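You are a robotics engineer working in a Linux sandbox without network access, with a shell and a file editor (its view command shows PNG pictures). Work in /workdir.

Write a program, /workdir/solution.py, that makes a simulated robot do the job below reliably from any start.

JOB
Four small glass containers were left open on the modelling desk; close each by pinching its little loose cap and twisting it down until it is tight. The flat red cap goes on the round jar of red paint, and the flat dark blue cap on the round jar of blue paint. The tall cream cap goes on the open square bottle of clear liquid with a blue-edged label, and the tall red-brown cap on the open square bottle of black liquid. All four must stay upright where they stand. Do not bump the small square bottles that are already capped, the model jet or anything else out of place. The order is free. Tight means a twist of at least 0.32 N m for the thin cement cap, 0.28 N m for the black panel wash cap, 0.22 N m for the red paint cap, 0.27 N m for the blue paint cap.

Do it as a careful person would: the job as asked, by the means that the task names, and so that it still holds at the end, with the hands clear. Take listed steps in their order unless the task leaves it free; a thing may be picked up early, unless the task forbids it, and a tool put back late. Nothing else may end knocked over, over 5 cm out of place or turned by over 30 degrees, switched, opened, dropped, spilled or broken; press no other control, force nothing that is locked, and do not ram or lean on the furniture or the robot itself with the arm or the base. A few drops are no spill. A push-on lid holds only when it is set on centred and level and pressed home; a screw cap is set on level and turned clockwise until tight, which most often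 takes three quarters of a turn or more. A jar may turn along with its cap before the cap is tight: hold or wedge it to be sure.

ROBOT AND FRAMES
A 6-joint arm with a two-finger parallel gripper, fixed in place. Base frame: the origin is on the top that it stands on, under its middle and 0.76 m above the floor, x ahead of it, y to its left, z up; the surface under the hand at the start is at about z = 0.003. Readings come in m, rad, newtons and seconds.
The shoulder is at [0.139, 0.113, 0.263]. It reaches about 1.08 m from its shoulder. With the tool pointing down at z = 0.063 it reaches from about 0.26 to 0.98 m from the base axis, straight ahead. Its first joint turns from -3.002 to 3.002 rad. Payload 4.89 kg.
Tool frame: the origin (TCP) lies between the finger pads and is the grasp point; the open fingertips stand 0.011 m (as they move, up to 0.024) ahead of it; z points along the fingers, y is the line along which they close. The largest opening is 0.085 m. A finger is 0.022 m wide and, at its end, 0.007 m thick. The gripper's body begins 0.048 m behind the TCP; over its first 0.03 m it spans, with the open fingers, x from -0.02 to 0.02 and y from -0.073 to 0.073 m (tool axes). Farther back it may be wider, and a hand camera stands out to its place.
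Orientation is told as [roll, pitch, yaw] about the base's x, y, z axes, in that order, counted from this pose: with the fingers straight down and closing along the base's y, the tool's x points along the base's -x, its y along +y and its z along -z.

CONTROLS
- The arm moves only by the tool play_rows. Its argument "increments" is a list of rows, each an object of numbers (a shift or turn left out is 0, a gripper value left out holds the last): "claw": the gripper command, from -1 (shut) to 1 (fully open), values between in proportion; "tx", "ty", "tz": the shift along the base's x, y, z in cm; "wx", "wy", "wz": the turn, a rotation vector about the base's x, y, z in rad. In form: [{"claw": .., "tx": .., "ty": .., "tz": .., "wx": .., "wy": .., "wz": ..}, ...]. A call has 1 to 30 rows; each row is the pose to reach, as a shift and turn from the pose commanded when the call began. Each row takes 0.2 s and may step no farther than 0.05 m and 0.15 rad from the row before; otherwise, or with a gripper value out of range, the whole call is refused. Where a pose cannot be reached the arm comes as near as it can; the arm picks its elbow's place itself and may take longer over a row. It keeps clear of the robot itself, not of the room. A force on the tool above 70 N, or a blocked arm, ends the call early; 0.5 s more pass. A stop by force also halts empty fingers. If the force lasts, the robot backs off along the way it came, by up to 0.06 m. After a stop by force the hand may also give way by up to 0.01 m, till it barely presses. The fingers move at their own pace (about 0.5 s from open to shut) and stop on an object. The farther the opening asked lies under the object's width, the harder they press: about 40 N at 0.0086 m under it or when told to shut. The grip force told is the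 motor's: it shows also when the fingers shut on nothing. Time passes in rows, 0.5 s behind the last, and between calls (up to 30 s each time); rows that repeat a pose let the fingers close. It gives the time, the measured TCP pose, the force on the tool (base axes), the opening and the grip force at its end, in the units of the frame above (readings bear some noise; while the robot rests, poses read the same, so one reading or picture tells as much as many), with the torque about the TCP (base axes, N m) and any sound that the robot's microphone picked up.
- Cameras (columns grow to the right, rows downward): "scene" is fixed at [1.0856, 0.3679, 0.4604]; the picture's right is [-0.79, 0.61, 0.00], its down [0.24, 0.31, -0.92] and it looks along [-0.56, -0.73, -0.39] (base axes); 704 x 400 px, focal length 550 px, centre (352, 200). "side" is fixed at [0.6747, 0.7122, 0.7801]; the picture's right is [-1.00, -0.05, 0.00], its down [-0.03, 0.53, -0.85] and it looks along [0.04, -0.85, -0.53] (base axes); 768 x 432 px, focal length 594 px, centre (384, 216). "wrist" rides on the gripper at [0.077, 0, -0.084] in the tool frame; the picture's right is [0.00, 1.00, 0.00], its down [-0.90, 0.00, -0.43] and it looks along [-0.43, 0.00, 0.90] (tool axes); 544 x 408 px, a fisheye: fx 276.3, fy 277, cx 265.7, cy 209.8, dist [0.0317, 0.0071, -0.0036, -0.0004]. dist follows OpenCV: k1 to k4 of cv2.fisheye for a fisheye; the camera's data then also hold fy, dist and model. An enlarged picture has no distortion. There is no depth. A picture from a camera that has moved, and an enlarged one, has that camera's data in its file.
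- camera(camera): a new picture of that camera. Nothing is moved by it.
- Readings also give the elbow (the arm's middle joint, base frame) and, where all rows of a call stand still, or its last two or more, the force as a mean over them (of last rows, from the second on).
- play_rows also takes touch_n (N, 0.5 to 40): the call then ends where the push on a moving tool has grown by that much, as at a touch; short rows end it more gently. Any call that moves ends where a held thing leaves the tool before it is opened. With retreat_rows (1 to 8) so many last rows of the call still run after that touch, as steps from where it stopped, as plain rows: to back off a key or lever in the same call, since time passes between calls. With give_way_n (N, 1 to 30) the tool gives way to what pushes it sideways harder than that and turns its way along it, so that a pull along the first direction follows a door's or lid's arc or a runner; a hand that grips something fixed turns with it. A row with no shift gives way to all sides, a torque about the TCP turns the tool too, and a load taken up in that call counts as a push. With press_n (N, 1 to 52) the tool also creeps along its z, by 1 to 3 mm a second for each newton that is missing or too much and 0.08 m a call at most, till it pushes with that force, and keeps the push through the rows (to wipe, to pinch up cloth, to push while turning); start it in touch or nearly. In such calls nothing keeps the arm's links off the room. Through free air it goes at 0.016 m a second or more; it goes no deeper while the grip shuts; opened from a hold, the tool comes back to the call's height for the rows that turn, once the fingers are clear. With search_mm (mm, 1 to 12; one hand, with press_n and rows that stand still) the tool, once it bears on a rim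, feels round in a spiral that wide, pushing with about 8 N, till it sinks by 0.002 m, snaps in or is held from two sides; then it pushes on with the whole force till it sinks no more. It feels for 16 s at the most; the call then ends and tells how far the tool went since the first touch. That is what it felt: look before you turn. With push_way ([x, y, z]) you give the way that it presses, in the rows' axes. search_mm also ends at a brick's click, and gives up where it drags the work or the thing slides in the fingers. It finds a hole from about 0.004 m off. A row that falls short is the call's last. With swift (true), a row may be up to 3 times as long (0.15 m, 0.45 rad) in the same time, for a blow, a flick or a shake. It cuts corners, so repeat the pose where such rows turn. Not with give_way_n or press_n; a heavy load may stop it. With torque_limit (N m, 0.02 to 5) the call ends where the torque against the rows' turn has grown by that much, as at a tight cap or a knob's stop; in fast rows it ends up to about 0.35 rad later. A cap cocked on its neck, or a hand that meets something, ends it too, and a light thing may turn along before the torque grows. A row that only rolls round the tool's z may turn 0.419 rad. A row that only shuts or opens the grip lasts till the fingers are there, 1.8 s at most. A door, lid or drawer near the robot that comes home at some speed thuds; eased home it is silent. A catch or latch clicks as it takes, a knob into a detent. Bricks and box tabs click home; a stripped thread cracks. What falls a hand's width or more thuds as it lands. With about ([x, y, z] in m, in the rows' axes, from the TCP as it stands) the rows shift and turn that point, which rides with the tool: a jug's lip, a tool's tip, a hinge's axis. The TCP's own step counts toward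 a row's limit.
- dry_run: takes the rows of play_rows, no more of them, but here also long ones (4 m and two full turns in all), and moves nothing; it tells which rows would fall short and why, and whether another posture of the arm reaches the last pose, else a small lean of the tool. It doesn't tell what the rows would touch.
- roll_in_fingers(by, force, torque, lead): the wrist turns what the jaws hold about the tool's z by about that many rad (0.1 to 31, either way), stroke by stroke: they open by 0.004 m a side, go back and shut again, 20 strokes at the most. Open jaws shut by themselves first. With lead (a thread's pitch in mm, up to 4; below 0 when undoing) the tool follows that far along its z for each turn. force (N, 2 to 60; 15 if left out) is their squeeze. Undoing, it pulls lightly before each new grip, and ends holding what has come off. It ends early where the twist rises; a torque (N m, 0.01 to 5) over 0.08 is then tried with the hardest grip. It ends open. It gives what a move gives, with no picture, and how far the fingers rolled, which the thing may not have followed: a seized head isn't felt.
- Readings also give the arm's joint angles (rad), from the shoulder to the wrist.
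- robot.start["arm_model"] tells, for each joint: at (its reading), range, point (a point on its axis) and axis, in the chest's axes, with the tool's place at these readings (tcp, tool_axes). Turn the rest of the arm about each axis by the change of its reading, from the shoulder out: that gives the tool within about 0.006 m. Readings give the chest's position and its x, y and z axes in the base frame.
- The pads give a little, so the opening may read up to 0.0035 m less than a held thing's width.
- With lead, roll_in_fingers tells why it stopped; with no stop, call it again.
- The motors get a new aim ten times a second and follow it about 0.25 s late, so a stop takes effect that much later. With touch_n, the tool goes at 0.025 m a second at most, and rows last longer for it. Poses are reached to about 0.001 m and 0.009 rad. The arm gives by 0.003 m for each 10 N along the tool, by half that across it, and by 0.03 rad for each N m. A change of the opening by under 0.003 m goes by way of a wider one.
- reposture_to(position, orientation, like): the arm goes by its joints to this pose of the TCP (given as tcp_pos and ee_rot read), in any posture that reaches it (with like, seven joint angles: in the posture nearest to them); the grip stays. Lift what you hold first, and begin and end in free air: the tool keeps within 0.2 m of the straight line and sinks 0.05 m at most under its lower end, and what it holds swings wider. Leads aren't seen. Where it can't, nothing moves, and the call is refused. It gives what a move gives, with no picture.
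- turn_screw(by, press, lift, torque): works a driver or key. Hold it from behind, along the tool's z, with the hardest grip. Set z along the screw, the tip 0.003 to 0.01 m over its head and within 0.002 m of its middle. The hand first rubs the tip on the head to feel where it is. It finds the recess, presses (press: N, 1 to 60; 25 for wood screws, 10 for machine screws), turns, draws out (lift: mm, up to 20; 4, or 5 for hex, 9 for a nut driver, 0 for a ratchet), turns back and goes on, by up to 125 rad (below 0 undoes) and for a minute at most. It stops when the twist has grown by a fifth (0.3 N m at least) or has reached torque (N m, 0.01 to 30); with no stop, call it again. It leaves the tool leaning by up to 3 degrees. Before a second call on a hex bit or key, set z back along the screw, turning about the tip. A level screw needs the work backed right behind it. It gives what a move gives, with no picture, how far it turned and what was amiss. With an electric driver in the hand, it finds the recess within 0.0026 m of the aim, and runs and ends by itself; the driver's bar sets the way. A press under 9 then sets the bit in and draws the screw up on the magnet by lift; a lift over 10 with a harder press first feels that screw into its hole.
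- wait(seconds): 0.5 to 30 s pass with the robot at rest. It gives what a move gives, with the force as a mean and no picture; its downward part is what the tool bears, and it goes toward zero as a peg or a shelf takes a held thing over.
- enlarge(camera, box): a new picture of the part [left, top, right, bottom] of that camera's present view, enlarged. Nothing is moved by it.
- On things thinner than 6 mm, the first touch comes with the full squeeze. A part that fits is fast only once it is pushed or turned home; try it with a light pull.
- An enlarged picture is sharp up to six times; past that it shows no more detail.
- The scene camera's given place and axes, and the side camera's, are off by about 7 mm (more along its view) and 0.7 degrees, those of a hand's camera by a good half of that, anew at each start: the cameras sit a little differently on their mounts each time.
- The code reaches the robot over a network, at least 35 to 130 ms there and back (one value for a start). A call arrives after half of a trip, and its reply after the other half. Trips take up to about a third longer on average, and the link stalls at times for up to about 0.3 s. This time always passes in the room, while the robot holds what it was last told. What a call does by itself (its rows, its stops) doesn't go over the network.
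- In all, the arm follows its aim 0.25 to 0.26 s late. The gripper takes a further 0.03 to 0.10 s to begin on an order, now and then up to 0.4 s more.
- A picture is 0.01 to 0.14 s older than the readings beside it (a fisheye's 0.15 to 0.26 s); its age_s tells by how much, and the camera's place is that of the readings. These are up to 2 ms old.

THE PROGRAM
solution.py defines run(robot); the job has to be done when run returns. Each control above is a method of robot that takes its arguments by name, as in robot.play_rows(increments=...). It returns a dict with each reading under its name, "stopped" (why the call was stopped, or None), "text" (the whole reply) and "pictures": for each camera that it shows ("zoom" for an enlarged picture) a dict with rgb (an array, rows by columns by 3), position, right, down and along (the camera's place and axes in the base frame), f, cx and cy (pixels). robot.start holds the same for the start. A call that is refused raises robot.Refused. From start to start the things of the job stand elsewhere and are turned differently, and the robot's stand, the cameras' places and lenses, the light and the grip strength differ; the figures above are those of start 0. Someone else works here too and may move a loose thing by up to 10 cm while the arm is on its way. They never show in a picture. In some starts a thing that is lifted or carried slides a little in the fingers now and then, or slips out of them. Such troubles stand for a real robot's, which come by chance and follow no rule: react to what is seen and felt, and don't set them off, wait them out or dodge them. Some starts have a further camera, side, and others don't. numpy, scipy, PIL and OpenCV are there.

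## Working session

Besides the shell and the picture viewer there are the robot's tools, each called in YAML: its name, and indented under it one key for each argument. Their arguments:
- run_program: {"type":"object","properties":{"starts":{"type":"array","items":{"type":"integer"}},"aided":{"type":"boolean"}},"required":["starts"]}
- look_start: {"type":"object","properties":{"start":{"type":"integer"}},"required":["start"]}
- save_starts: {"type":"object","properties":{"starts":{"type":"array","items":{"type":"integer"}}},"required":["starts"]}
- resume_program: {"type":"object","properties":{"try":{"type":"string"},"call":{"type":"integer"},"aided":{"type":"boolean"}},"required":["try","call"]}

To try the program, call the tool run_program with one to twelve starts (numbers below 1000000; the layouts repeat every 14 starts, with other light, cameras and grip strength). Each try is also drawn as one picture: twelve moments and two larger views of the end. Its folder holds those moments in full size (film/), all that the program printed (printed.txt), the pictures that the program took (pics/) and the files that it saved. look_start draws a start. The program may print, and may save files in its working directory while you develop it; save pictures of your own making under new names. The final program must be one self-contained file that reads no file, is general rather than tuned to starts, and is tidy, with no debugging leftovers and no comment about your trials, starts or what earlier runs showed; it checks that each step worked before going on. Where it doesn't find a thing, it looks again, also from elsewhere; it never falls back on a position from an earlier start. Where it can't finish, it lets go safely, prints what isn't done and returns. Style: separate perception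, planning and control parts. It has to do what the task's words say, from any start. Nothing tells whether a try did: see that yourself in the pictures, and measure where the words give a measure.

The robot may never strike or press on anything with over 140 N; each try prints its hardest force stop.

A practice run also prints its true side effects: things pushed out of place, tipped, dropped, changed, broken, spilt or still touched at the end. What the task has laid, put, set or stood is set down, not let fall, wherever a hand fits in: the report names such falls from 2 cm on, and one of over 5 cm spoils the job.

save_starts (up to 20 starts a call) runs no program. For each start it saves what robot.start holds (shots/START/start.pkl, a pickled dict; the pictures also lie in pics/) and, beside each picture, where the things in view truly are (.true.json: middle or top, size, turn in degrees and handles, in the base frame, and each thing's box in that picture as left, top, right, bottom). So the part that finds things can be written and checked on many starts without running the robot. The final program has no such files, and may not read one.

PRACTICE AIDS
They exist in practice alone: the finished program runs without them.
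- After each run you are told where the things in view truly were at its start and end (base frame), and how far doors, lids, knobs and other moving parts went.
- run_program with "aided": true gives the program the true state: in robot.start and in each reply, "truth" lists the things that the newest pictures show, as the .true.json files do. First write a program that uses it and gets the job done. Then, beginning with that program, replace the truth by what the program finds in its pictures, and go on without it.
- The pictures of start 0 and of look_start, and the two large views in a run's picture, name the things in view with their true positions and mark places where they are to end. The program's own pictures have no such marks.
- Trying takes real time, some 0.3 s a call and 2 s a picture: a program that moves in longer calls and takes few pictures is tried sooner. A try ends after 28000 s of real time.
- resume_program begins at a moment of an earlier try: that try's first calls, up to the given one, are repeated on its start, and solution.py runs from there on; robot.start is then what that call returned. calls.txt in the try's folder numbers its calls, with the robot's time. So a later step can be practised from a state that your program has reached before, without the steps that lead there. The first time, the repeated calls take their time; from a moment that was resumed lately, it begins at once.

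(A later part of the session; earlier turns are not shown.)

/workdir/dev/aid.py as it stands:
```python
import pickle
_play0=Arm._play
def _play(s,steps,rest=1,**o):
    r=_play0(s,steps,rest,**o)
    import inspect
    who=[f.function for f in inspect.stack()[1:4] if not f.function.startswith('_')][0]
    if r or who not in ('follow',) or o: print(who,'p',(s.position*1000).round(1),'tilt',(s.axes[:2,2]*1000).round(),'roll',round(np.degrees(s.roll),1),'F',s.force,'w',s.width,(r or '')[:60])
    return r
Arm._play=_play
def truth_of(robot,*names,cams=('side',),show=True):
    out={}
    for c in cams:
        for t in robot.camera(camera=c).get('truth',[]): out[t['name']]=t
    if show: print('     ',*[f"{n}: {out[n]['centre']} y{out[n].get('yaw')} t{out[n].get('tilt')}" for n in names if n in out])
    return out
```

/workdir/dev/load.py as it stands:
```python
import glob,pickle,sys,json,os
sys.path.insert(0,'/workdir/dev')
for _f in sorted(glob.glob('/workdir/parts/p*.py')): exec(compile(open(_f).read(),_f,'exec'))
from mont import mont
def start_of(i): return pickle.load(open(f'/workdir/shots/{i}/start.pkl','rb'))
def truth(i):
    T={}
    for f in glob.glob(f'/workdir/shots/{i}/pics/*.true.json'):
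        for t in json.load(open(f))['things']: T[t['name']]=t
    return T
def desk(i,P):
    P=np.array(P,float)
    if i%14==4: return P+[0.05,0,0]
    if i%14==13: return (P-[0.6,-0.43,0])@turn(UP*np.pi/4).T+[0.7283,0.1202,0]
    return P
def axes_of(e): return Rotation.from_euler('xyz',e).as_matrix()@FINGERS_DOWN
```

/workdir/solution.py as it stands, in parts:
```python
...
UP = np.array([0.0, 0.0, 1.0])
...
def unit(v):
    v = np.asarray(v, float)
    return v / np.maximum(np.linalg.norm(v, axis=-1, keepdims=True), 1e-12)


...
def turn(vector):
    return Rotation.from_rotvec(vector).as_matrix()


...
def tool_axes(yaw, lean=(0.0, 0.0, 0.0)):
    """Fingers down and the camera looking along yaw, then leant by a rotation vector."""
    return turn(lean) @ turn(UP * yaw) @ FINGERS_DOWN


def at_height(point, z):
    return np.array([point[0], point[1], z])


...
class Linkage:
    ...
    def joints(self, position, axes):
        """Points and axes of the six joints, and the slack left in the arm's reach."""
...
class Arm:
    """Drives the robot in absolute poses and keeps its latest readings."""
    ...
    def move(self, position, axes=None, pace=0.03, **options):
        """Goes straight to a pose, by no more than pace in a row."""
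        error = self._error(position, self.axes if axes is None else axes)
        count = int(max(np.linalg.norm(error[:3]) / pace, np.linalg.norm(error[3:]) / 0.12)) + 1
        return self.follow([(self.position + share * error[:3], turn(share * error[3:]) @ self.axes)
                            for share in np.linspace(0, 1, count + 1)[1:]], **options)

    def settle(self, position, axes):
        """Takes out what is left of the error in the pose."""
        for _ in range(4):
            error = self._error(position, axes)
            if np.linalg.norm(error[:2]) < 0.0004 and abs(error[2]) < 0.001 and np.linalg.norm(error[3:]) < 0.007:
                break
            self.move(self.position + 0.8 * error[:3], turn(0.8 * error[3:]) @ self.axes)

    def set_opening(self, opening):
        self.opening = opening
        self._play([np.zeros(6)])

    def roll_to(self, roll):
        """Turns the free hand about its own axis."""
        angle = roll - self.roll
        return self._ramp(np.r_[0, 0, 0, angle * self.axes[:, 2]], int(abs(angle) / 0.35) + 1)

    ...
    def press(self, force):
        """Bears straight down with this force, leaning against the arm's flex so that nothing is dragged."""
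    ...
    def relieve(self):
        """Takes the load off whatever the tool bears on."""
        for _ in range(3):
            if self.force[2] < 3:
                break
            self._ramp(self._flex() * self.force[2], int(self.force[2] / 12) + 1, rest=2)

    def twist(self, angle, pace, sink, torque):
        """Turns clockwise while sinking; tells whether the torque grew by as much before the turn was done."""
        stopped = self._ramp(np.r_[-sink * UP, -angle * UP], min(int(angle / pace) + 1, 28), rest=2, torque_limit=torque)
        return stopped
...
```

```bash
cd /workdir
python dev/t1.py | head -40; cat > dev/e12.py <<'E'
def run(robot):
    a=Arm(robot); L=a.linkage; key=round(float(a.position[0]),2)
    def shade(c='scene'):
        return [(t['name'][10:],t['now']) for t in robot.camera(camera=c)['truth'] if 'lamp' in t['name']]
    a.set_opening(0.0)
    if key==0.61 and a.position[1]>0.15:
        a.move(np.array([0.65,-0.2,0.42]),tool_axes(0))
        for x,y in ((0.395,-0.27),(0.395,-0.25),(0.395,-0.23),(0.395,-0.21),(0.395,-0.19),(0.395,-0.17),(0.395,-0.15),(0.395,-0.13),(0.435,-0.23),(0.46,-0.23),(0.355,-0.23),(0.435,-0.19),(0.46,-0.19)):
            a.move(np.array([x,y,0.42])); a.move(np.array([x,y,0.39])); r=a.move(np.array([x,y,0.31]),pace=0.002,touch_n=1.5)
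            p=a.position.copy(); a.move(np.array([x,y,0.42])); print('top',(p+[0,0,-0.0245]).round(4),bool(r),shade())
        return
    p={0.43:[0.831,-0.459,0.07],0.53:[0.89,-0.33,0.06],0.61:[0.86,-0.40,0.07]}[key]
    p=np.array(p); out=unit(at_height(p,0)-[0.06,0,0]); ax=np.cross(out,UP)
    a.move(np.array([0.62,0.05,0.25])); a.move(np.array([0.75,-0.2,0.2]),tool_axes(np.pi/2,ax*0.2)); a.move(at_height(p,0.2)); a.move(at_height(p,0.13))
    for deg in (10,8,6,5,4,3,2,1,0,-1,-2):
        a.move(at_height(p,0.10),tool_axes(np.pi/2,ax*np.radians(deg))); print(deg,a.position,(a.axes[:2,2]).round(3),L.joints(a.position,a.axes)[0][2].round(4),shade())
E
cat parts/p0* parts/p1* parts/p7* dev/e12.py > solution.py
```

```text
0 elbow err 0.0021 roll -0.0 start 0.122 39 0.038 0.317 -0.266
      blue paint jar [ 0.89 -0.33] (0.013, 10.0) (0.038, 10.0) (0.041, 10.0)
      black panel wash [ 0.828 -0.458] (-0.003, 10.0) (0.025, 10.0) (0.027, 10.0)
1 elbow err 0.0012 roll 0.0 start 0.044 23 0.11 0.272 -0.497
      red paint jar [ 0.66  -0.354] (0.031, 21.0) (0.081, 23.0) (0.115, 23.0)
      blue paint jar [ 0.834 -0.456] (-0.01, 10.0) (0.016, 10.0) (0.015, 10.0)
2 elbow err 0.0015 roll 0.001 start 0.245 27 0.285 0.284 -0.032
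      blue paint jar [ 0.89 -0.33] (0.013, 10.0) (0.039, 10.0) (0.042, 10.0)
      thin cement [ 0.831 -0.459] (-0.008, 10.0) (0.018, 10.0) (0.019, 10.0)
3 elbow err 0.0024 roll 0.001 start 0.038 39 0.008 0.26 -0.39
      thin cement [ 0.828 -0.405] (0.03, 15.0) (0.068, 10.0) (0.075, 10.0)
4 elbow err 0.0039 roll 0.001 start 0.219 27 0.226 0.328 -0.038
      red paint jar [ 0.767 -0.444] (0.031, 12.0) (0.057, 13.0) (0.07, 13.0)
      blue paint jar [ 0.838 -0.427] (0.0, 10.0) (0.019, 10.0) (0.024, 10.0)
      thin cement [ 0.818 -0.352] (0.027, 17.0) (0.078, 18.0) (0.096, 13.0)
      black panel wash [ 0.677 -0.354] (0.021, 32.0) (0.065, 32.0) (0.094, 19.0)
5 elbow err 0.0038 roll -0.001 start 0.01 39 -0.005 0.277 -0.442
      blue paint jar [ 0.89 -0.33] (0.013, 10.0) (0.039, 10.0) (0.042, 10.0)
      thin cement [ 0.83  -0.393] (0.033, 15.0) (0.074, 10.0) (0.081, 10.0)
      black panel wash [ 0.523 -0.403] (0.001, 32.0) (0.027, 32.0) (0.051, 22.0)
6 elbow err 0.0018 roll 0.001 start 0.238 18 0.405 0.187 -0.004
      red paint jar [ 0.668 -0.357] (0.033, 21.0) (0.084, 23.0) (0.117, 23.0)
      blue paint jar [ 0.883 -0.356] (0.002, 10.0) (0.028, 10.0) (0.028, 10.0)
      thin cement [ 0.826 -0.404] (0.031, 15.0) (0.07, 10.0) (0.077, 10.0)
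7 elbow err 0.0021 roll -0.001 start 0.075 27 -0.001 0.331 -0.359
      red paint jar [ 0.533 -0.39 ] (-0.008, 32.0) (0.026, 32.0) (0.057, 22.0)
      blue paint jar [ 0.89 -0.33] (0.013, 10.0) (0.039, 10.0) (0.042, 10.0)
      thin cement [ 0.638 -0.358] (0.029, 21.0) (0.076, 32.0) (0.11, 29.0)
8 elbow err 0.0006 roll -0.001 start 0.197 27 0.216 0.217 -0.038
      blue paint jar [ 0.89 -0.33] (0.013, 10.0) (0.039, 10.0) (0.041, 10.0)
9 elbow err 0.0023 roll 0.0 start 0.135 27 0.075 0.331 -0.248
      thin cement [ 0.817 -0.407] (0.034, 15.0) (0.074, 10.0) (0.081, 10.0)
      black panel wash [ 0.622 -0.363] (0.023, 32.0) (0.066, 32.0) (0.103, 32.0)
10 elbow err 0.0018 roll 0.0 start 0.159 27 0.172 0.283 -0.095
      blue paint jar [ 0.874 -0.366] (0.007, 10.0) (0.035, 10.0) (0.038, 10.0)
11 elbow err 0.0029 roll 0.0 start 0.14 27 0.096 0.18 -0.116
      red paint jar [ 0.615 -0.368] (0.019, 32.0) (0.062, 32.0) (0.101, 20.0)
      blue paint jar [ 0.89 -0.33] (0.013, 10.0) (0.038, 10.0) (0.041, 10.0)
12 elbow err 0.0013 roll 0.0 start 0.221 27 0.245 0.296 -0.074
      blue paint jar [ 0.89 -0.33] (0.012, 10.0) (0.038, 10.0) (0.041, 10.0)
```

run_program:
  starts: [2,8,10,12]
  aided: true

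```text
start 2: the program ran to its end; ended at 127 s after 78 calls; force stops 0; side effects: none; picture: runs/013_start2/film.png
truly, at the start (base frame, m): black panel wash middle [0.735, -0.45, 0.028], turned -29.0 degrees; thin cement middle [0.831, -0.459, 0.028], turned 71.0 degrees; red paint jar middle [0.782, -0.384, 0.024], turned 73.0 degrees; blue paint jar middle [0.89, -0.33, 0.024], turned 180.0 degrees; grey panel wash middle [0.6, -0.43, 0.028], turned -150.0 degrees; port wing middle [0.567, -0.087, 0.072], turned -138.0 degrees; cockpit canopy middle [0.64, -0.044, 0.012], turned 172.0 degrees; missile pylon middle [0.72, -0.105, 0.031], turned -136.0 degrees; red paint cap middle [0.8, -0.04, 0.012], turned 180.0 degrees; port wheel middle [0.613, -0.144, 0.035], turned -150.0 degrees; desk lamp shade middle [0.395, -0.19, 0.283], turned to 0.0 degrees (shut 0.0, open 45.0); model jet middle [0.686, -0.159, 0.075], turned -150.0 degrees; port tailplane middle [0.519, -0.177, 0.061], turned to 0.0 degrees (shut 0.0, open 16.0); work mat middle [0.679, -0.148, 0.004], turned 180.0 degrees; turntable plate middle [0.697, -0.162, 0.02], turned to -0.0 degrees (shut 0.0, open 360.0); paint turntable middle [0.697, -0.162, 0.009], turned -180.0 degrees
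truly, at the end (base frame, m): black panel wash middle [0.735, -0.45, 0.028], turned -29.0 degrees; thin cement middle [0.831, -0.459, 0.028], turned 71.0 degrees; red paint jar middle [0.782, -0.384, 0.024], turned 73.0 degrees; blue paint jar middle [0.89, -0.33, 0.024], turned 180.0 degrees; grey panel wash middle [0.6, -0.43, 0.028], turned -150.0 degrees; desk lamp shade middle [0.395, -0.189, 0.283], turned to 0.8 degrees (shut 0.0, open 45.0); desk lamp arm middle [0.204, -0.402, 0.309], turned to 0.0 degrees (shut 0.0, open 75.0); port tailplane middle [0.519, -0.177, 0.061], turned to 0.0 degrees (shut 0.0, open 16.0); port wing middle [0.567, -0.087, 0.072], turned -138.0 degrees; starboard tailplane middle [0.589, -0.296, 0.061], turned to 0.0 degrees (shut 0.0, open 16.0); model jet middle [0.686, -0.159, 0.075], turned -150.0 degrees; port wheel middle [0.613, -0.144, 0.035], turned -150.0 degrees; starboard wing middle [0.69, -0.298, 0.072], turned 18.0 degrees; sanding block middle [0.315, -0.225, 0.011], turned -90.0 degrees; masking marker middle [0.343, -0.073, 0.009], turned -180.0 degrees
truly, parts that move: desk lamp shade turns from 0 (shut) to 45 (open) degrees: 0 at the start, 0 to 0.8 on the way, 0.8 at the end; port tailplane turns from 0 (shut) to 16 (open) degrees: 0 at the start, 0 to 0 on the way, 0 at the end; turntable plate turns from 0 (shut) to 360 (open) degrees: -0 at the start, -0 to -0 on the way, -0 at the end; starboard tailplane turns from 0 (shut) to 16 (open) degrees: 0 at the start, 0 to 0 on the way, 0 at the end; desk lamp arm turns from 0 (shut) to 75 (open) degrees: 0 at the start, 0 to 0 on the way, 0 at the end
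top [ 0.3958 -0.271   0.3423] True [('shade', 0.2), ('arm', 0.0)]
top [ 0.3945 -0.2501  0.3435] True [('shade', 0.4), ('arm', 0.0)]
top [ 0.3939 -0.2292  0.3416] True [('shade', 0.5), ('arm', 0.0)]
top [ 0.3959 -0.21    0.3381] True [('shade', 0.5), ('arm', -0.0)]
top [ 0.3964 -0.1907  0.3271] True [('shade', 0.6), ('arm', 0.0)]
top [ 0.3947 -0.17    0.323 ] True [('shade', 0.6), ('arm', 0.0)]
top [ 0.3954 -0.15    0.3305] True [('shade', 0.6), ('arm', -0.0)]
top [ 0.3949 -0.1296  0.3104] True [('shade', 0.6), ('arm', -0.0)]
top [ 0.4342 -0.2309  0.3373] True [('shade', 0.6), ('arm', 0.0)]
top [ 0.4608 -0.2304  0.3227] True [('shade', 0.7), ('arm', 0.0)]
top [ 0.3549 -0.2291  0.3351] True [('shade', 0.7), ('arm', 0.0)]
top [ 0.4354 -0.1901  0.32  ] True [('shade', 0.7), ('arm', 0.0)]
top [ 0.4603 -0.1896  0.3021] True [('shade', 0.8), ('arm', 0.0)]

start 8: the program ran to its end; ended at 25 s after 27 calls; force stops 0; side effects: lamp shade was changed; lamp shade is still touched; picture: runs/013_start8/film.png
truly, at the start (base frame, m): black panel wash middle [0.767, -0.473, 0.028], turned -133.0 degrees; thin cement middle [0.823, -0.369, 0.028], turned -147.0 degrees; red paint jar middle [0.701, -0.411, 0.024], turned -46.0 degrees; blue paint jar middle [0.89, -0.33, 0.024], turned 180.0 degrees; grey panel wash middle [0.6, -0.43, 0.028], turned -150.0 degrees; masking marker middle [0.343, -0.073, 0.009], turned -180.0 degrees; port wing middle [0.567, -0.087, 0.072], turned -138.0 degrees; desk lamp shade middle [0.395, -0.19, 0.283], turned to 0.0 degrees (shut 0.0, open 45.0); lid middle [0.293, -0.092, 0.009], turned 179.0 degrees; cockpit canopy middle [0.64, -0.044, 0.012], turned 172.0 degrees; port tailplane middle [0.519, -0.177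, 0.061], turned to 0.0 degrees (shut 0.0, open 16.0); port wheel middle [0.613, -0.144, 0.035], turned -150.0 degrees
truly, at the end (base frame, m): black panel wash middle [0.767, -0.473, 0.028], turned -133.0 degrees; thin cement middle [0.823, -0.369, 0.028], turned -147.0 degrees; red paint jar middle [0.701, -0.411, 0.024], turned -46.0 degrees; blue paint jar middle [0.89, -0.33, 0.024], turned 180.0 degrees; grey panel wash middle [0.6, -0.43, 0.028], turned -150.0 degrees; lacquer thinner cap middle [0.85, -0.526, 0.103], turned -180.0 degrees; lacquer thinner middle [0.85, -0.526, 0.05], turned 180.0 degrees; decal softener cap middle [0.78, -0.53, 0.053], turned -180.0 degrees; airbrush cleaner cap middle [0.902, -0.526, 0.103], turned -180.0 degrees; mixing cup middle [0.895, -0.423, 0.028], turned 180.0 degrees; airbrush cleaner middle [0.902, -0.526, 0.05], turned 180.0 degrees; decal softener middle [0.78, -0.53, 0.025], turned 180.0 degrees; levelling thinner middle [0.978, -0.432, 0.087], turned -138.0 degrees; thin cement cap middle [0.711, -0.52, 0.013], turned -180.0 degrees; airbrush stand middle [0.967, -0.35, 0.039], turned -180.0 degrees; red beaker middle [0.974, -0.528, 0.063], turned 180.0 degrees
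truly, parts that move: desk lamp shade turns from 0 (shut) to 45 (open) degrees: 0 at the start, 0 to 0 on the way, 0 at the end; port tailplane turns from 0 (shut) to 16 (open) degrees: 0 at the start, 0 to 0 on the way, 0 at the end; turntable plate turns from 0 (shut) to 360 (open) degrees: -0 at the start, -0 to -0 on the way, -0 at the end; starboard tailplane turns from 0 (shut) to 16 (open) degrees: 0 at the start, 0 to 0 on the way, 0 at the end; airbrush trigger slides from 0 (shut) to 3 (open) mm: -0 at the start, -0 to -0 on the way, -0 at the end
10 [ 0.8307 -0.4584  0.0995] [ 0.153 -0.088] [ 0.3547 -0.2364  0.4578] []
8 [ 0.8309 -0.4592  0.1003] [ 0.119 -0.075] [ 0.3584 -0.2382  0.4498] []
6 [ 0.8306 -0.4589  0.1001] [ 0.086 -0.054] [ 0.3622 -0.2405  0.4405] []
5 [ 0.8315 -0.4592  0.1002] [ 0.078 -0.045] [ 0.3636 -0.2419  0.4362] []
4 [ 0.8307 -0.4591  0.0993] [ 0.061 -0.033] [ 0.3654 -0.2433  0.4309] []
3 [ 0.8307 -0.4593  0.1003] [ 0.045 -0.03 ] [ 0.3674 -0.244   0.4263] []
2 [ 0.831  -0.4581  0.1   ] [ 0.028 -0.019] [ 0.3699 -0.245   0.4198] []
1 [ 0.8312 -0.46    0.1001] [ 0.017 -0.003] [ 0.3717 -0.2481  0.4112] []
0 [ 0.8318 -0.4589  0.1002] [0. 0.] [ 0.3745 -0.2485  0.4044] []
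-1 [ 0.831  -0.4587  0.1004] [-0.016  0.011] [ 0.3765 -0.2501  0.397 ] []
-2 [ 0.8303 -0.4586  0.0998] [-0.033  0.014] [ 0.3788 -0.2509  0.3898] []

start 10: the program ran to its end; ended at 22 s after 27 calls; force stops 0; side effects: none; picture: runs/013_start10/film.png
truly, at the start (base frame, m): black panel wash middle [0.792, -0.352, 0.028], turned -20.0 degrees; thin cement middle [0.78, -0.475, 0.028], turned 166.0 degrees; red paint jar middle [0.698, -0.412, 0.024], turned -85.0 degrees; blue paint jar middle [0.874, -0.366, 0.024], turned 173.0 degrees; grey panel wash middle [0.6, -0.43, 0.028], turned -150.0 degrees; port wing middle [0.567, -0.087, 0.072], turned -138.0 degrees; cockpit canopy middle [0.64, -0.045, 0.012], turned 172.0 degrees; desk lamp shade middle [0.395, -0.19, 0.283], turned to 0.0 degrees (shut 0.0, open 45.0); port tailplane middle [0.519, -0.177, 0.061], turned to 0.0 degrees (shut 0.0, open 16.0); port wheel middle [0.613, -0.144, 0.035], turned -150.0 degrees; masking marker middle [0.343, -0.073, 0.009], turned -180.0 degrees; model jet middle [0.686, -0.16, 0.075], turned -150.0 degrees; missile pylon middle [0.72, -0.105, 0.031], turned -136.0 degrees; work mat middle [0.679, -0.148, 0.004], turned 180.0 degrees; turntable plate middle [0.697, -0.162, 0.02], turned to -0.0 degrees (shut 0.0, open 360.0); red paint cap middle [0.8, -0.04, 0.012], turned 180.0 degrees
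truly, at the end (base frame, m): black panel wash middle [0.792, -0.352, 0.028], turned -20.0 degrees; thin cement middle [0.78, -0.475, 0.028], turned 166.0 degrees; red paint jar middle [0.698, -0.412, 0.024], turned -85.0 degrees; blue paint jar middle [0.874, -0.366, 0.024], turned 173.0 degrees; grey panel wash middle [0.6, -0.43, 0.028], turned -150.0 degrees; airbrush stand middle [0.967, -0.351, 0.039], turned 180.0 degrees; airbrush trigger middle [0.986, -0.347, 0.1], slid to -0.0 (shut 0.0, open 0.003); airbrush middle [1.003, -0.337, 0.089], turned -151.0 degrees; lid middle [0.938, -0.288, 0.016], turned 11.0 degrees; mixing cup middle [0.895, -0.423, 0.028], turned 180.0 degrees; lid middle [0.965, -0.29, 0.016], turned 7.0 degrees; grey oil tube middle [0.928, -0.236, 0.01], turned 11.0 degrees; levelling thinner middle [0.978, -0.432, 0.087], turned -138.0 degrees; lid middle [0.993, -0.284, 0.016], turned 4.0 degrees; black oil tube middle [0.959, -0.237, 0.01], turned 7.0 degrees; blue paint cap middle [0.85, -0.22, 0.012], turned 180.0 degrees
truly, parts that move: desk lamp shade turns from 0 (shut) to 45 (open) degrees: 0 at the start, 0 to 0 on the way, 0 at the end; port tailplane turns from 0 (shut) to 16 (open) degrees: 0 at the start, 0 to 0 on the way, 0 at the end; turntable plate turns from 0 (shut) to 360 (open) degrees: -0 at the start, -0 to -0 on the way, -0 at the end; starboard tailplane turns from 0 (shut) to 16 (open) degrees: 0 at the start, 0 to 0 on the way, 0 at the end; airbrush trigger slides from 0 (shut) to 3 (open) mm: -0 at the start, -0 to -0 on the way, -0 at the end
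10 [ 0.8879 -0.3282  0.1001] [ 0.163 -0.063] [ 0.3853 -0.1853  0.4645] []
8 [ 0.8911 -0.3312  0.1013] [ 0.13  -0.051] [ 0.3904 -0.188   0.4533] []
6 [ 0.8897 -0.3308  0.0995] [ 0.094 -0.036] [ 0.3941 -0.1897  0.445 ] []
5 [ 0.8892 -0.3299  0.1   ] [ 0.082 -0.037] [ 0.3952 -0.1892  0.4435] []
4 [ 0.8909 -0.3299  0.1003] [ 0.07  -0.024] [ 0.3976 -0.1908  0.4371] []
3 [ 0.8899 -0.3298  0.0998] [ 0.042 -0.018] [ 0.4008 -0.1918  0.4298] []
2 [ 0.8904 -0.3307  0.1001] [ 0.036 -0.012] [ 0.4019 -0.193   0.4262] []
1 [ 0.8895 -0.3296  0.1001] [ 0.016 -0.011] [ 0.4041 -0.1928  0.4215] []
0 [ 0.8897 -0.3298  0.1003] [0.004 0.002] [ 0.406  -0.1946  0.4152] []
-1 [ 0.8897 -0.3296  0.1   ] [-0.023  0.007] [ 0.4101 -0.1958  0.4038] []
-2 [ 0.8898 -0.3314  0.0999] [-0.028  0.014] [ 0.4111 -0.1976  0.3987] []

start 12: the program ran to its end; ended at 22 s after 27 calls; force stops 0; side effects: lamp shade is still touched; picture: runs/013_start12/film.png
truly, at the start (base frame, m): black panel wash middle [0.774, -0.375, 0.028], turned 13.0 degrees; thin cement middle [0.628, -0.357, 0.028], turned 154.0 degrees; red paint jar middle [0.748, -0.455, 0.024], turned 73.0 degrees; blue paint jar middle [0.89, -0.33, 0.024], turned 180.0 degrees; grey panel wash middle [0.6, -0.43, 0.028], turned -150.0 degrees; port wing middle [0.567, -0.087, 0.072], turned -138.0 degrees; cockpit canopy middle [0.64, -0.045, 0.012], turned 172.0 degrees; missile pylon middle [0.72, -0.105, 0.031], turned -136.0 degrees; port wheel middle [0.613, -0.144, 0.035], turned -150.0 degrees; desk lamp shade middle [0.395, -0.19, 0.283], turned to 0.0 degrees (shut 0.0, open 45.0); model jet middle [0.686, -0.16, 0.075], turned -150.0 degrees; red paint cap middle [0.8, -0.04, 0.012], turned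 180.0 degrees; port tailplane middle [0.519, -0.177, 0.061], turned to 0.0 degrees (shut 0.0, open 16.0); work mat middle [0.679, -0.148, 0.004], turned 180.0 degrees; turntable plate middle [0.697, -0.162, 0.02], turned to -0.0 degrees (shut 0.0, open 360.0); paint turntable middle [0.697, -0.162, 0.009], turned 180.0 degrees
truly, at the end (base frame, m): black panel wash middle [0.774, -0.375, 0.028], turned 13.0 degrees; thin cement middle [0.628, -0.357, 0.028], turned 154.0 degrees; red paint jar middle [0.748, -0.455, 0.024], turned 73.0 degrees; blue paint jar middle [0.89, -0.33, 0.024], turned 180.0 degrees; grey panel wash middle [0.6, -0.43, 0.028], turned -150.0 degrees; mixing cup middle [0.895, -0.423, 0.028], turned 180.0 degrees; airbrush stand middle [0.967, -0.351, 0.039], turned 180.0 degrees; levelling thinner middle [0.978, -0.432, 0.087], turned -138.0 degrees; lacquer thinner cap middle [0.85, -0.527, 0.103], turned 180.0 degrees; airbrush cleaner cap middle [0.902, -0.527, 0.103], turned 180.0 degrees; airbrush trigger middle [0.986, -0.347, 0.1], slid to -0.0 (shut 0.0, open 0.003); levelling thinner cap middle [0.978, -0.432, 0.165], turned -138.0 degrees; lacquer thinner middle [0.85, -0.527, 0.05], turned 180.0 degrees; airbrush middle [1.003, -0.337, 0.089], turned -151.0 degrees; airbrush cleaner middle [0.902, -0.527, 0.05], turned 180.0 degrees; decal softener cap middle [0.78, -0.53, 0.053], turned 180.0 degrees
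truly, parts that move: desk lamp shade turns from 0 (shut) to 45 (open) degrees: 0 at the start, 0 to 0 on the way, 0 at the end; port tailplane turns from 0 (shut) to 16 (open) degrees: 0 at the start, 0 to 0 on the way, 0 at the end; turntable plate turns from 0 (shut) to 360 (open) degrees: -0 at the start, -0 to -0 on the way, -0 at the end; starboard tailplane turns from 0 (shut) to 16 (open) degrees: 0 at the start, 0 to 0 on the way, 0 at the end; airbrush trigger slides from 0 (shut) to 3 (open) mm: -0 at the start, -0 to -0 on the way, -0 at the end
10 [ 0.8596 -0.4016  0.0996] [ 0.158 -0.079] [ 0.37   -0.2142  0.4598] []
8 [ 0.8598 -0.3992  0.1003] [ 0.125 -0.065] [ 0.3734 -0.2145  0.4539] []
6 [ 0.8603 -0.3999  0.0999] [ 0.089 -0.044] [ 0.378  -0.2174  0.4428] []
5 [ 0.8596 -0.3999  0.1001] [ 0.082 -0.033] [ 0.3784 -0.2185  0.4408] []
4 [ 0.8598 -0.3998  0.1001] [ 0.063 -0.038] [ 0.3809 -0.2182  0.4364] []
3 [ 0.8601 -0.3996  0.0997] [ 0.042 -0.021] [ 0.3839 -0.2204  0.428 ] []
2 [ 0.8602 -0.3996  0.1002] [ 0.033 -0.019] [ 0.3851 -0.2207  0.4251] []
1 [ 0.8603 -0.3998  0.1002] [ 0.017 -0.007] [ 0.3875 -0.2225  0.4178] []
0 [ 0.8595 -0.4008  0.1   ] [-0.003  0.003] [ 0.39   -0.2245  0.4093] []
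-1 [ 0.8608 -0.4     0.1004] [-0.012  0.005] [ 0.3921 -0.2248  0.404 ] []
-2 [ 0.8593 -0.3998  0.1032] [-0.029  0.016] [ 0.3936 -0.2261  0.3981] []
```

```bash
cd /workdir
grep camera runs/011_start2/calls.txt | sed -n 9p; cat > dev/e13.py <<'E'
def run(robot):
    a=Arm(robot); L=a.linkage; a.opening=0.039
    N=('blue paint jar','blue paint cap')
    def trial(name,lean,w,F,pace,lims,yaw=0.0):
        print('==',name)
        c=np.array(truth_of(robot,*N,show=False)[N[0]]['centre'])
        a.move(at_height(a.position,0.085),pace=0.01); a.set_opening(w)
        A=tool_axes(yaw)@turn([0,lean,0]); low=np.array([0.011*np.sign(A[2,0])*-1*(lean!=0),0,0.0243])
        p=at_height(c,0.053)-A@low
        a.move(p,A); a.settle(p,A); a.move(p-0.01*UP,A,pace=0.002,touch_n=3)
        for lim in lims:
            a.press(F); r0=a.roll
            T=robot.wait(seconds=0.5); print('   T',T['ft_torque'],T['force'])
            r=a.twist(0.15,pace,0.0,lim); print('   lim',lim,'HIT' if r else 'none',round(np.degrees(a.roll-r0),1)); truth_of(robot,*N)
            if not r: break
        a.relieve()
    trial('flat slow',0,0.016,65,0.03,(0.18,0.21,0.24,0.27,0.30))
    trial('flat fast',0,0.016,65,0.15,(0.24,0.27,0.30,0.33))
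    trial('edge slow',0.06,0.016,65,0.03,(0.21,0.24,0.27,0.30))
    trial('edge fast',0.06,0.016,65,0.15,(0.24,0.27,0.30,0.33))
E
cat parts/p0* parts/p1* parts/p7* dev/aid.py dev/e13.py > solution.py
```

```text
74 107.0 s camera
```

resume_program:
  try: "011_start2"
  call: 73
  aided: true

```text
start 2: the program ran to its end; ended at 292 s after 136 calls; force stops 1, the hardest at 70 N; side effects: none; picture: runs/014_start2/film.png
truly, at the start (base frame, m): black panel wash middle [0.735, -0.45, 0.028], turned -29.0 degrees; thin cement middle [0.831, -0.459, 0.028], turned 71.0 degrees; red paint jar middle [0.782, -0.384, 0.024], turned 73.0 degrees; blue paint jar middle [0.89, -0.33, 0.024], turned 180.0 degrees; grey panel wash middle [0.6, -0.43, 0.028], turned -150.0 degrees; port wing middle [0.567, -0.087, 0.072], turned -138.0 degrees; cockpit canopy middle [0.64, -0.044, 0.012], turned 172.0 degrees; missile pylon middle [0.72, -0.105, 0.031], turned -136.0 degrees; red paint cap middle [0.8, -0.04, 0.012], turned 180.0 degrees; port wheel middle [0.613, -0.144, 0.035], turned -150.0 degrees; desk lamp shade middle [0.395, -0.19, 0.283], turned to 0.0 degrees (shut 0.0, open 45.0); model jet middle [0.686, -0.159, 0.075], turned -150.0 degrees; port tailplane middle [0.519, -0.177, 0.061], turned to 0.0 degrees (shut 0.0, open 16.0); work mat middle [0.679, -0.148, 0.004], turned 180.0 degrees; turntable plate middle [0.697, -0.162, 0.02], turned to -0.0 degrees (shut 0.0, open 360.0); paint turntable middle [0.697, -0.162, 0.009], turned -180.0 degrees
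truly, at the end (base frame, m): black panel wash middle [0.735, -0.45, 0.028], turned -29.0 degrees; thin cement middle [0.831, -0.459, 0.028], turned 71.0 degrees; red paint jar middle [0.782, -0.384, 0.024], turned 73.0 degrees; blue paint jar middle [0.899, -0.33, 0.024], turned 117.0 degrees; grey panel wash middle [0.6, -0.43, 0.028], turned -150.0 degrees; blue paint cap middle [0.899, -0.33, 0.042], turned 143.0 degrees; airbrush stand middle [0.967, -0.35, 0.039], turned -180.0 degrees; lid middle [0.938, -0.288, 0.016], turned 11.0 degrees; mixing cup middle [0.895, -0.423, 0.028], turned 180.0 degrees; airbrush middle [1.004, -0.337, 0.089], turned -151.0 degrees; lid middle [0.966, -0.289, 0.016], turned 7.0 degrees; grey oil tube middle [0.928, -0.236, 0.01], turned 11.0 degrees; lid middle [0.994, -0.284, 0.016], turned 4.0 degrees; black oil tube middle [0.959, -0.237, 0.01], turned 7.0 degrees; levelling thinner middle [0.978, -0.432, 0.087], turned -138.0 degrees; white oil tube middle [0.99, -0.231, 0.01], turned 4.0 degrees
truly, parts that move: desk lamp shade turns from 0 (shut) to 45 (open) degrees: 0 at the start, 0 to 0 on the way, 0 at the end; port tailplane turns from 0 (shut) to 16 (open) degrees: 0 at the start, 0 to 0 on the way, 0 at the end; turntable plate turns from 0 (shut) to 360 (open) degrees: -0 at the start, -0 to -0 on the way, -0 at the end
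0.1 F [-3.4 -0.7 61.3] w 0.017 
press p [ 885.3 -328.3   71.7] tilt [-38.   4.] roll -30.1 F [-3.3 -1.  64.7] w 0.0174 
press p [ 885.3 -328.5   71.7] tilt [-38.   5.] roll -30.2 F [-1.7  0.9 65.7] w 0.0174 
   T [0.25, -0.54, 0.03] [-1.2, 0.8, 65.5]
twist p [ 886.4 -328.7   72.8] tilt [-32.   8.] roll -28.4 F [-0.3  0.   7.4] w 0.0154 stopped in row 2: the torque grew by the amount asked; the c
   lim 0.24 HIT 1.8
      blue paint jar: [0.895, -0.328, 0.024] y135.0 t0 blue paint cap: [0.895, -0.328, 0.042] y160.0 t0
press p [ 886.8 -329.6   71.7] tilt [-23.   8.] roll -28.5 F [-4.2  1.8 53.2] w 0.0169 
press p [ 886.5 -329.5   71.5] tilt [-18.  10.] roll -28.1 F [-0.9 -1.6 61.9] w 0.0169 
press p [ 886.7 -329.5   71.4] tilt [-18.  11.] roll -28.1 F [-2.7 -2.  65.3] w 0.0177 
press p [ 886.6 -329.8   71.4] tilt [-16.  13.] roll -28.2 F [-1.3  0.4 66.1] w 0.0177 
   T [0.16, -0.48, 0.0] [-1.7, 0.7, 65.1]
twist p [ 887.4 -330.2   72.6] tilt [-8. 15.] roll -26.5 F [-1.5 -0.4 10. ] w 0.0149 stopped in row 2: the torque grew by the amount asked; the c
   lim 0.27 HIT 1.7
      blue paint jar: [0.896, -0.328, 0.024] y131.0 t0 blue paint cap: [0.896, -0.328, 0.042] y156.0 t0
press p [ 887.4 -330.8   71.7] tilt [-3. 13.] roll -26.5 F [-3.3  0.5 52. ] w 0.0168 
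press p [ 887.5 -331.2   71.5] tilt [ 3. 17.] roll -26.5 F [-3.   0.1 63. ] w 0.0175 
press p [ 887.4 -331.1   71.5] tilt [ 3. 16.] roll -26.5 F [-0.8 -0.3 65.2] w 0.0175 
   T [0.14, -0.44, -0.03] [-1.2, 1.0, 65.0]
twist p [ 887.4 -331.1   72.4] tilt [15. 17.] roll -21.9 F [-0.5  0.1 10.2] w 0.0152 stopped in row 2: the torque grew by the amount asked; the c
   lim 0.3 HIT 4.6
      blue paint jar: [0.897, -0.329, 0.024] y125.0 t1 blue paint cap: [0.897, -0.329, 0.042] y151.0 t1
press p [ 887.9 -331.6   71.6] tilt [18. 14.] roll -21.9 F [-4.  -0.8 54.4] w 0.0167 
press p [ 887.6 -331.9   71.4] tilt [22. 18.] roll -22.1 F [-1.3 -0.4 62.1] w 0.0175 
press p [ 887.5 -332.2   71.1] tilt [23. 22.] roll -22.2 F [-2.3  1.3 65. ] w 0.0175 
press p [ 887.4 -332.    71.2] tilt [26. 18.] roll -22.2 F [-0.8 -0.6 64. ] w 0.0175 
   T [0.0, 0.04, 0.02] [-1.4, 0.0, 11.1]
twist p [ 887.4 -332.5   72.4] tilt [34. 14.] roll -13.6 F [ 0.1 -0.5 10.2] w 0.0153 
   lim 0.33 none 8.6
      blue paint jar: [0.898, -0.33, 0.024] y117.0 t1 blue paint cap: [0.898, -0.33, 0.042] y143.0 t1
relieve p [ 888.1 -333.4   73. ] tilt [29. 17.] roll -13.6 F [ 0.1 -0.3  0.9] w 0.0153 stopped in row 3: the held thing left the tool; the commande
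```

```bash
cd /workdir && cut -c1-200 runs/014_start2/printed.txt | sed -e 's/blue paint //g' | grep -v -E "^(set_opening|relieve|roll_to|press|follow|twist)" | awk '/^==/{print; next} /^   T/{printf "%s",$0; next} /lim/{printf "%s",$0; next} {print}'
```

```text
== flat slow
   T [0.02, 0.04, 0.04] [-0.6, 0.2, 66.0]   lim 0.18 HIT 6.0      jar: [0.891, -0.327, 0.024] y168.0 t0 cap: [0.891, -0.327, 0.042] y-158.0 t0
   T [-0.01, 0.13, 0.03] [0.1, 0.9, 65.3]   lim 0.21 HIT 1.9      jar: [0.89, -0.327, 0.024] y168.0 t0 cap: [0.89, -0.327, 0.042] y-160.0 t0
   T [0.11, 0.18, 0.0] [1.3, 0.7, 64.8]   lim 0.24 HIT 2.2      jar: [0.889, -0.327, 0.024] y166.0 t0 cap: [0.889, -0.327, 0.042] y-163.0 t0
   T [0.14, 0.34, 0.0] [-0.3, 0.6, 65.5]   lim 0.27 HIT 5.6      jar: [0.889, -0.327, 0.024] y163.0 t0 cap: [0.889, -0.327, 0.042] y-168.0 t0
   T [0.16, 0.3, 0.01] [0.0, 0.9, 65.8]   lim 0.3 HIT 2.1      jar: [0.89, -0.327, 0.024] y161.0 t0 cap: [0.89, -0.327, 0.042] y-170.0 t0
== flat fast
   T [0.11, 0.13, 0.01] [-1.5, -0.3, 64.8]   lim 0.24 HIT 2.0      jar: [0.891, -0.326, 0.024] y160.0 t0 cap: [0.891, -0.326, 0.042] y-174.0 t0
   T [-0.11, 0.13, 0.01] [-1.3, 1.5, 65.6]   lim 0.27 HIT 1.9      jar: [0.89, -0.326, 0.024] y157.0 t0 cap: [0.89, -0.326, 0.042] y-177.0 t0
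   T [-0.09, 0.21, -0.01] [0.0, 0.4, 64.6]   lim 0.3 HIT 2.4      jar: [0.89, -0.326, 0.024] y153.0 t0 cap: [0.89, -0.326, 0.042] y180.0 t0
   T [-0.03, 0.34, 0.02] [-0.7, 1.4, 65.5]   lim 0.33 HIT 2.8      jar: [0.89, -0.326, 0.024] y150.0 t0 cap: [0.89, -0.325, 0.042] y175.0 t1
== edge slow
   T [-0.02, -0.52, 0.03] [-1.7, 0.7, 66.4]   lim 0.21 HIT 1.4      jar: [0.892, -0.326, 0.024] y148.0 t0 cap: [0.892, -0.326, 0.042] y174.0 t0
   T [-0.05, -0.48, 0.01] [-0.5, 1.0, 64.1]   lim 0.24 HIT 0.9      jar: [0.893, -0.327, 0.024] y146.0 t0 cap: [0.893, -0.327, 0.042] y172.0 t0
   T [0.03, -0.01, 0.03] [-1.7, 1.0, 10.2]   lim 0.27 none 8.6      jar: [0.894, -0.328, 0.024] y139.0 t1 cap: [0.894, -0.328, 0.042] y164.0 t1
== edge fast
   T [0.25, -0.54, 0.03] [-1.2, 0.8, 65.5]   lim 0.24 HIT 1.8      jar: [0.895, -0.328, 0.024] y135.0 t0 cap: [0.895, -0.328, 0.042] y160.0 t0
   T [0.16, -0.48, 0.0] [-1.7, 0.7, 65.1]   lim 0.27 HIT 1.7      jar: [0.896, -0.328, 0.024] y131.0 t0 cap: [0.896, -0.328, 0.042] y156.0 t0
   T [0.14, -0.44, -0.03] [-1.2, 1.0, 65.0]   lim 0.3 HIT 4.6      jar: [0.897, -0.329, 0.024] y125.0 t1 cap: [0.897, -0.329, 0.042] y151.0 t1
   T [0.0, 0.04, 0.02] [-1.4, 0.0, 11.1]   lim 0.33 none 8.6      jar: [0.898, -0.33, 0.024] y117.0 t1 cap: [0.898, -0.33, 0.042] y143.0 t1
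```

```bash
cd /workdir && cat > dev/e13.py <<'E'
def run(robot):
    a=Arm(robot); L=a.linkage; a.opening=0.039
    N=('blue paint jar','blue paint cap')
    def rel():
        T=truth_of(robot,*N,show=False); j,c=T[N[0]],T[N[1]]; return 'jar %s %s rel %s'%(j['centre'][:2],j['yaw'],(c['yaw']-j['yaw'])%360)
    a.move(at_height(a.position,0.085),pace=0.01)
    for lim in (0.02,0.03,0.04,0.05):
        r=a.twist(0.2,0.03,0,lim); print('@ air',lim,bool(r)); a.roll_to(-0.6)
    def trial(name,lean,w,F,seq,yaw=0.0):
        print('@==',name,rel())
        c=np.array(truth_of(robot,*N,show=False)[N[0]]['centre'])
        a.move(at_height(a.position,0.085),pace=0.01); a.set_opening(w)
        A=tool_axes(yaw)@turn([0,lean,0]); low=np.array([0.011*np.sign(A[2,0])*-1*(lean!=0),0,0.0243])
        p=at_height(c,0.053)-A@low
        a.move(p,A); a.settle(p,A); a.move(p-0.01*UP,A,pace=0.002,touch_n=3)
        for ang,pace,lim in seq:
            a.press(F); r0=a.roll; print('@  pressed',a.force,rel())
            r=a.twist(ang,pace,0.0,lim); print('@   ',ang,pace,'lim',lim,(r or 'none')[:40],round(np.degrees(a.roll-r0),1),a.force,rel())
        a.relieve()
    trial('flat',0,0.016,66,[(0.004,0.001,0.08),(0.35,0.12,1.0),(0.35,0.12,1.0),(0.35,0.03,1.0),(0.1,0.01,0.27),(0.2,0.05,0.32),(0.2,0.05,0.35),(0.2,0.05,0.38)])
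    print('@ rest',rel()); robot.wait(seconds=30); print('@ rest',rel())
E
cat parts/p0* parts/p1* parts/p7* dev/aid.py dev/e13.py > solution.py
```

```text
(no output)
```

resume_program:
  try: "011_start2"
  call: 73
  aided: true

```text
start 2: the program ran to its end; ended at 217 s after 61 calls; force stops 3, the hardest at 72 N; side effects: none; picture: runs/015_start2/film.png
truly, at the start (base frame, m): black panel wash middle [0.735, -0.45, 0.028], turned -29.0 degrees; thin cement middle [0.831, -0.459, 0.028], turned 71.0 degrees; red paint jar middle [0.782, -0.384, 0.024], turned 73.0 degrees; blue paint jar middle [0.89, -0.33, 0.024], turned 180.0 degrees; grey panel wash middle [0.6, -0.43, 0.028], turned -150.0 degrees; port wing middle [0.567, -0.087, 0.072], turned -138.0 degrees; cockpit canopy middle [0.64, -0.044, 0.012], turned 172.0 degrees; missile pylon middle [0.72, -0.105, 0.031], turned -136.0 degrees; red paint cap middle [0.8, -0.04, 0.012], turned 180.0 degrees; port wheel middle [0.613, -0.144, 0.035], turned -150.0 degrees; desk lamp shade middle [0.395, -0.19, 0.283], turned to 0.0 degrees (shut 0.0, open 45.0); model jet middle [0.686, -0.159, 0.075], turned -150.0 degrees; port tailplane middle [0.519, -0.177, 0.061], turned to 0.0 degrees (shut 0.0, open 16.0); work mat middle [0.679, -0.148, 0.004], turned 180.0 degrees; turntable plate middle [0.697, -0.162, 0.02], turned to -0.0 degrees (shut 0.0, open 360.0); paint turntable middle [0.697, -0.162, 0.009], turned -180.0 degrees
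truly, at the end (base frame, m): black panel wash middle [0.735, -0.45, 0.028], turned -29.0 degrees; thin cement middle [0.831, -0.459, 0.028], turned 71.0 degrees; red paint jar middle [0.782, -0.384, 0.024], turned 73.0 degrees; blue paint jar middle [0.887, -0.325, 0.024], turned 90.0 degrees; grey panel wash middle [0.6, -0.43, 0.028], turned -150.0 degrees; blue paint cap middle [0.887, -0.325, 0.042], turned 114.0 degrees; airbrush stand middle [0.967, -0.35, 0.039], turned -180.0 degrees; lid middle [0.938, -0.288, 0.016], turned 11.0 degrees; airbrush trigger middle [0.986, -0.347, 0.1], slid to -0.0 (shut 0.0, open 0.003); airbrush middle [1.004, -0.337, 0.089], turned -151.0 degrees; lid middle [0.966, -0.289, 0.016], turned 7.0 degrees; mixing cup middle [0.895, -0.423, 0.028], turned 180.0 degrees; grey oil tube middle [0.928, -0.236, 0.01], turned 11.0 degrees; lid middle [0.994, -0.284, 0.016], turned 4.0 degrees; black oil tube middle [0.959, -0.237, 0.01], turned 7.0 degrees; levelling thinner middle [0.978, -0.432, 0.087], turned -138.0 degrees
truly, parts that move: desk lamp shade turns from 0 (shut) to 45 (open) degrees: 0 at the start, 0 to 0 on the way, 0 at the end; port tailplane turns from 0 (shut) to 16 (open) degrees: 0 at the start, 0 to 0 on the way, 0 at the end; turntable plate turns from 0 (shut) to 360 (open) degrees: -0 at the start, -0 to -0 on the way, -0 at the end; airbrush trigger slides from 0 (shut) to 3 (open) mm: -0 at the start, -0 to -0 on the way, -0 at the end
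assed its limit at 
@    0.35 0.12 lim 1.0 stopped in row 4: the force on the tool  16.6 [-0.4  0.4  8.2] jar [0.889, -0.328] 147.0 rel 25.0
press p [ 890.9 -327.2   70.6] tilt [14.  7.] roll 6.8 F [-3.9 -2.1 53.4] w 0.0184 
press p [ 890.6 -327.4   70.2] tilt [22. 12.] roll 6.5 F [-3.2 -0.7 64.8] w 0.0201 
press p [ 891.  -327.9   72.2] tilt [26. 12.] roll 6.5 F [-0.8  0.1  9.8] w 0.0144 stopped in row 4: the force on the tool passed its limit at 
@  pressed [-0.8  0.1  9.8] jar [0.888, -0.33] 148.0 rel 24.0
twist p [ 891.8 -327.9   72. ] tilt [26.  8.] roll 26.6 F [-1.5  0.1  9.5] w 0.0144 
@    0.35 0.03 lim 1.0 none 20.1 [-1.5  0.1  9.5] jar [0.888, -0.329] 128.0 rel 24.0
press p [ 891.8 -328.1   70.8] tilt [32.  6.] roll 26.3 F [ 1.1  0.7 44.1] w 0.0187 
press p [ 892.8 -328.2   72.3] tilt [31. 12.] roll 26.4 F [ 0.3  1.3 10.6] w 0.0192 stopped in row 4: the force on the tool passed its limit at 
@  pressed [ 0.3  1.3 10.6] jar [0.887, -0.33] 128.0 rel 24.0
twist p [ 892.3 -328.1   72.2] tilt [33.  7.] roll 32.3 F [ 0.4 -1.5 11.2] w 0.0146 
@    0.1 0.01 lim 0.27 none 5.9 [ 0.4 -1.5 11.2] jar [0.887, -0.329] 123.0 rel 24.0
press p [ 891.8 -328.6   70.8] tilt [38.  9.] roll 32.1 F [-1.9 -0.7 55.2] w 0.0185 
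press p [ 891.9 -328.7   70.5] tilt [43. 12.] roll 31.9 F [-2.2  2.1 62.8] w 0.0196 
press p [ 891.9 -328.5   70.5] tilt [47. 11.] roll 32.0 F [-2.   0.6 65.1] w 0.0196 
@  pressed [-2.   0.6 65.1] jar [0.888, -0.329] 123.0 rel 24.0
twist p [ 892.6 -328.4   70.1] tilt [43. 12.] roll 43.3 F [-1.9  1.6 65.3] w 0.0202 
@    0.2 0.05 lim 0.32 none 11.3 [-1.9  1.6 65.3] jar [0.888, -0.327] 112.0 rel 24.0
@  pressed [-1.9  1.6 65.3] jar [0.888, -0.327] 112.0 rel 24.0
twist p [ 892.6 -328.    70. ] tilt [56.  8.] roll 54.6 F [-1.9  2.6 63.6] w 0.0202 
@    0.2 0.05 lim 0.35 none 11.3 [-1.9  2.6 63.6] jar [0.889, -0.326] 101.0 rel 25.0
press p [ 892.6 -328.    69.9] tilt [58.  8.] roll 54.7 F [-1.5  1.9 67.2] w 0.0204 
@  pressed [-1.5  1.9 67.2] jar [0.889, -0.326] 101.0 rel 24.0
twist p [ 893.  -327.8   69.9] tilt [63.  2.] roll 66.3 F [ 0.4  1.9 64.4] w 0.0207 
@    0.2 0.05 lim 0.38 none 11.6 [ 0.4  1.9 64.4] jar [0.889, -0.325] 90.0 rel 24.0
relieve p [ 892.1 -328.    72.1] tilt [49. -3.] roll 66.3 F [-0.9 -0.1  5.1] w 0.0165 stopped in row 8: the held thing left the tool; the commande
relieve p [ 893.1 -328.6   74.7] tilt [49. -3.] roll 66.3 F [ 0.3 -0.4  0. ] w 0.0162 
@ rest jar [0.887, -0.325] 90.0 rel 24.0
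@ rest jar [0.887, -0.325] 90.0 rel 24.0
```

```bash
cd /workdir && grep "^@" runs/015_start2/printed.txt
```

```text
@ air 0.02 False
@ air 0.03 False
@ air 0.04 False
@ air 0.05 False
@== flat jar [0.891, -0.327] 172.0 rel 36.0
@  pressed [-1.3  0.5 65.9] jar [0.892, -0.328] 171.0 rel 37.0
@    0.004 0.001 lim 0.08 none 0.4 [-0.7  1.7 68.4] jar [0.892, -0.329] 171.0 rel 36.0
@  pressed [ 0.  -0.9 66.5] jar [0.892, -0.328] 171.0 rel 36.0
@    0.35 0.12 lim 1.0 none 19.6 [ 0.7 -0.2 65.7] jar [0.891, -0.328] 162.0 rel 26.0
@  pressed [ 0.7 -0.2 65.7] jar [0.891, -0.328] 161.0 rel 27.0
@    0.35 0.12 lim 1.0 stopped in row 4: the force on the tool  16.6 [-0.4  0.4  8.2] jar [0.889, -0.328] 147.0 rel 25.0
@  pressed [-0.8  0.1  9.8] jar [0.888, -0.33] 148.0 rel 24.0
@    0.35 0.03 lim 1.0 none 20.1 [-1.5  0.1  9.5] jar [0.888, -0.329] 128.0 rel 24.0
@  pressed [ 0.3  1.3 10.6] jar [0.887, -0.33] 128.0 rel 24.0
@    0.1 0.01 lim 0.27 none 5.9 [ 0.4 -1.5 11.2] jar [0.887, -0.329] 123.0 rel 24.0
@  pressed [-2.   0.6 65.1] jar [0.888, -0.329] 123.0 rel 24.0
@    0.2 0.05 lim 0.32 none 11.3 [-1.9  1.6 65.3] jar [0.888, -0.327] 112.0 rel 24.0
@  pressed [-1.9  1.6 65.3] jar [0.888, -0.327] 112.0 rel 24.0
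@    0.2 0.05 lim 0.35 none 11.3 [-1.9  2.6 63.6] jar [0.889, -0.326] 101.0 rel 25.0
@  pressed [-1.5  1.9 67.2] jar [0.889, -0.326] 101.0 rel 24.0
@    0.2 0.05 lim 0.38 none 11.6 [ 0.4  1.9 64.4] jar [0.889, -0.325] 90.0 rel 24.0
@ rest jar [0.887, -0.325] 90.0 rel 24.0
@ rest jar [0.887, -0.325] 90.0 rel 24.0
```

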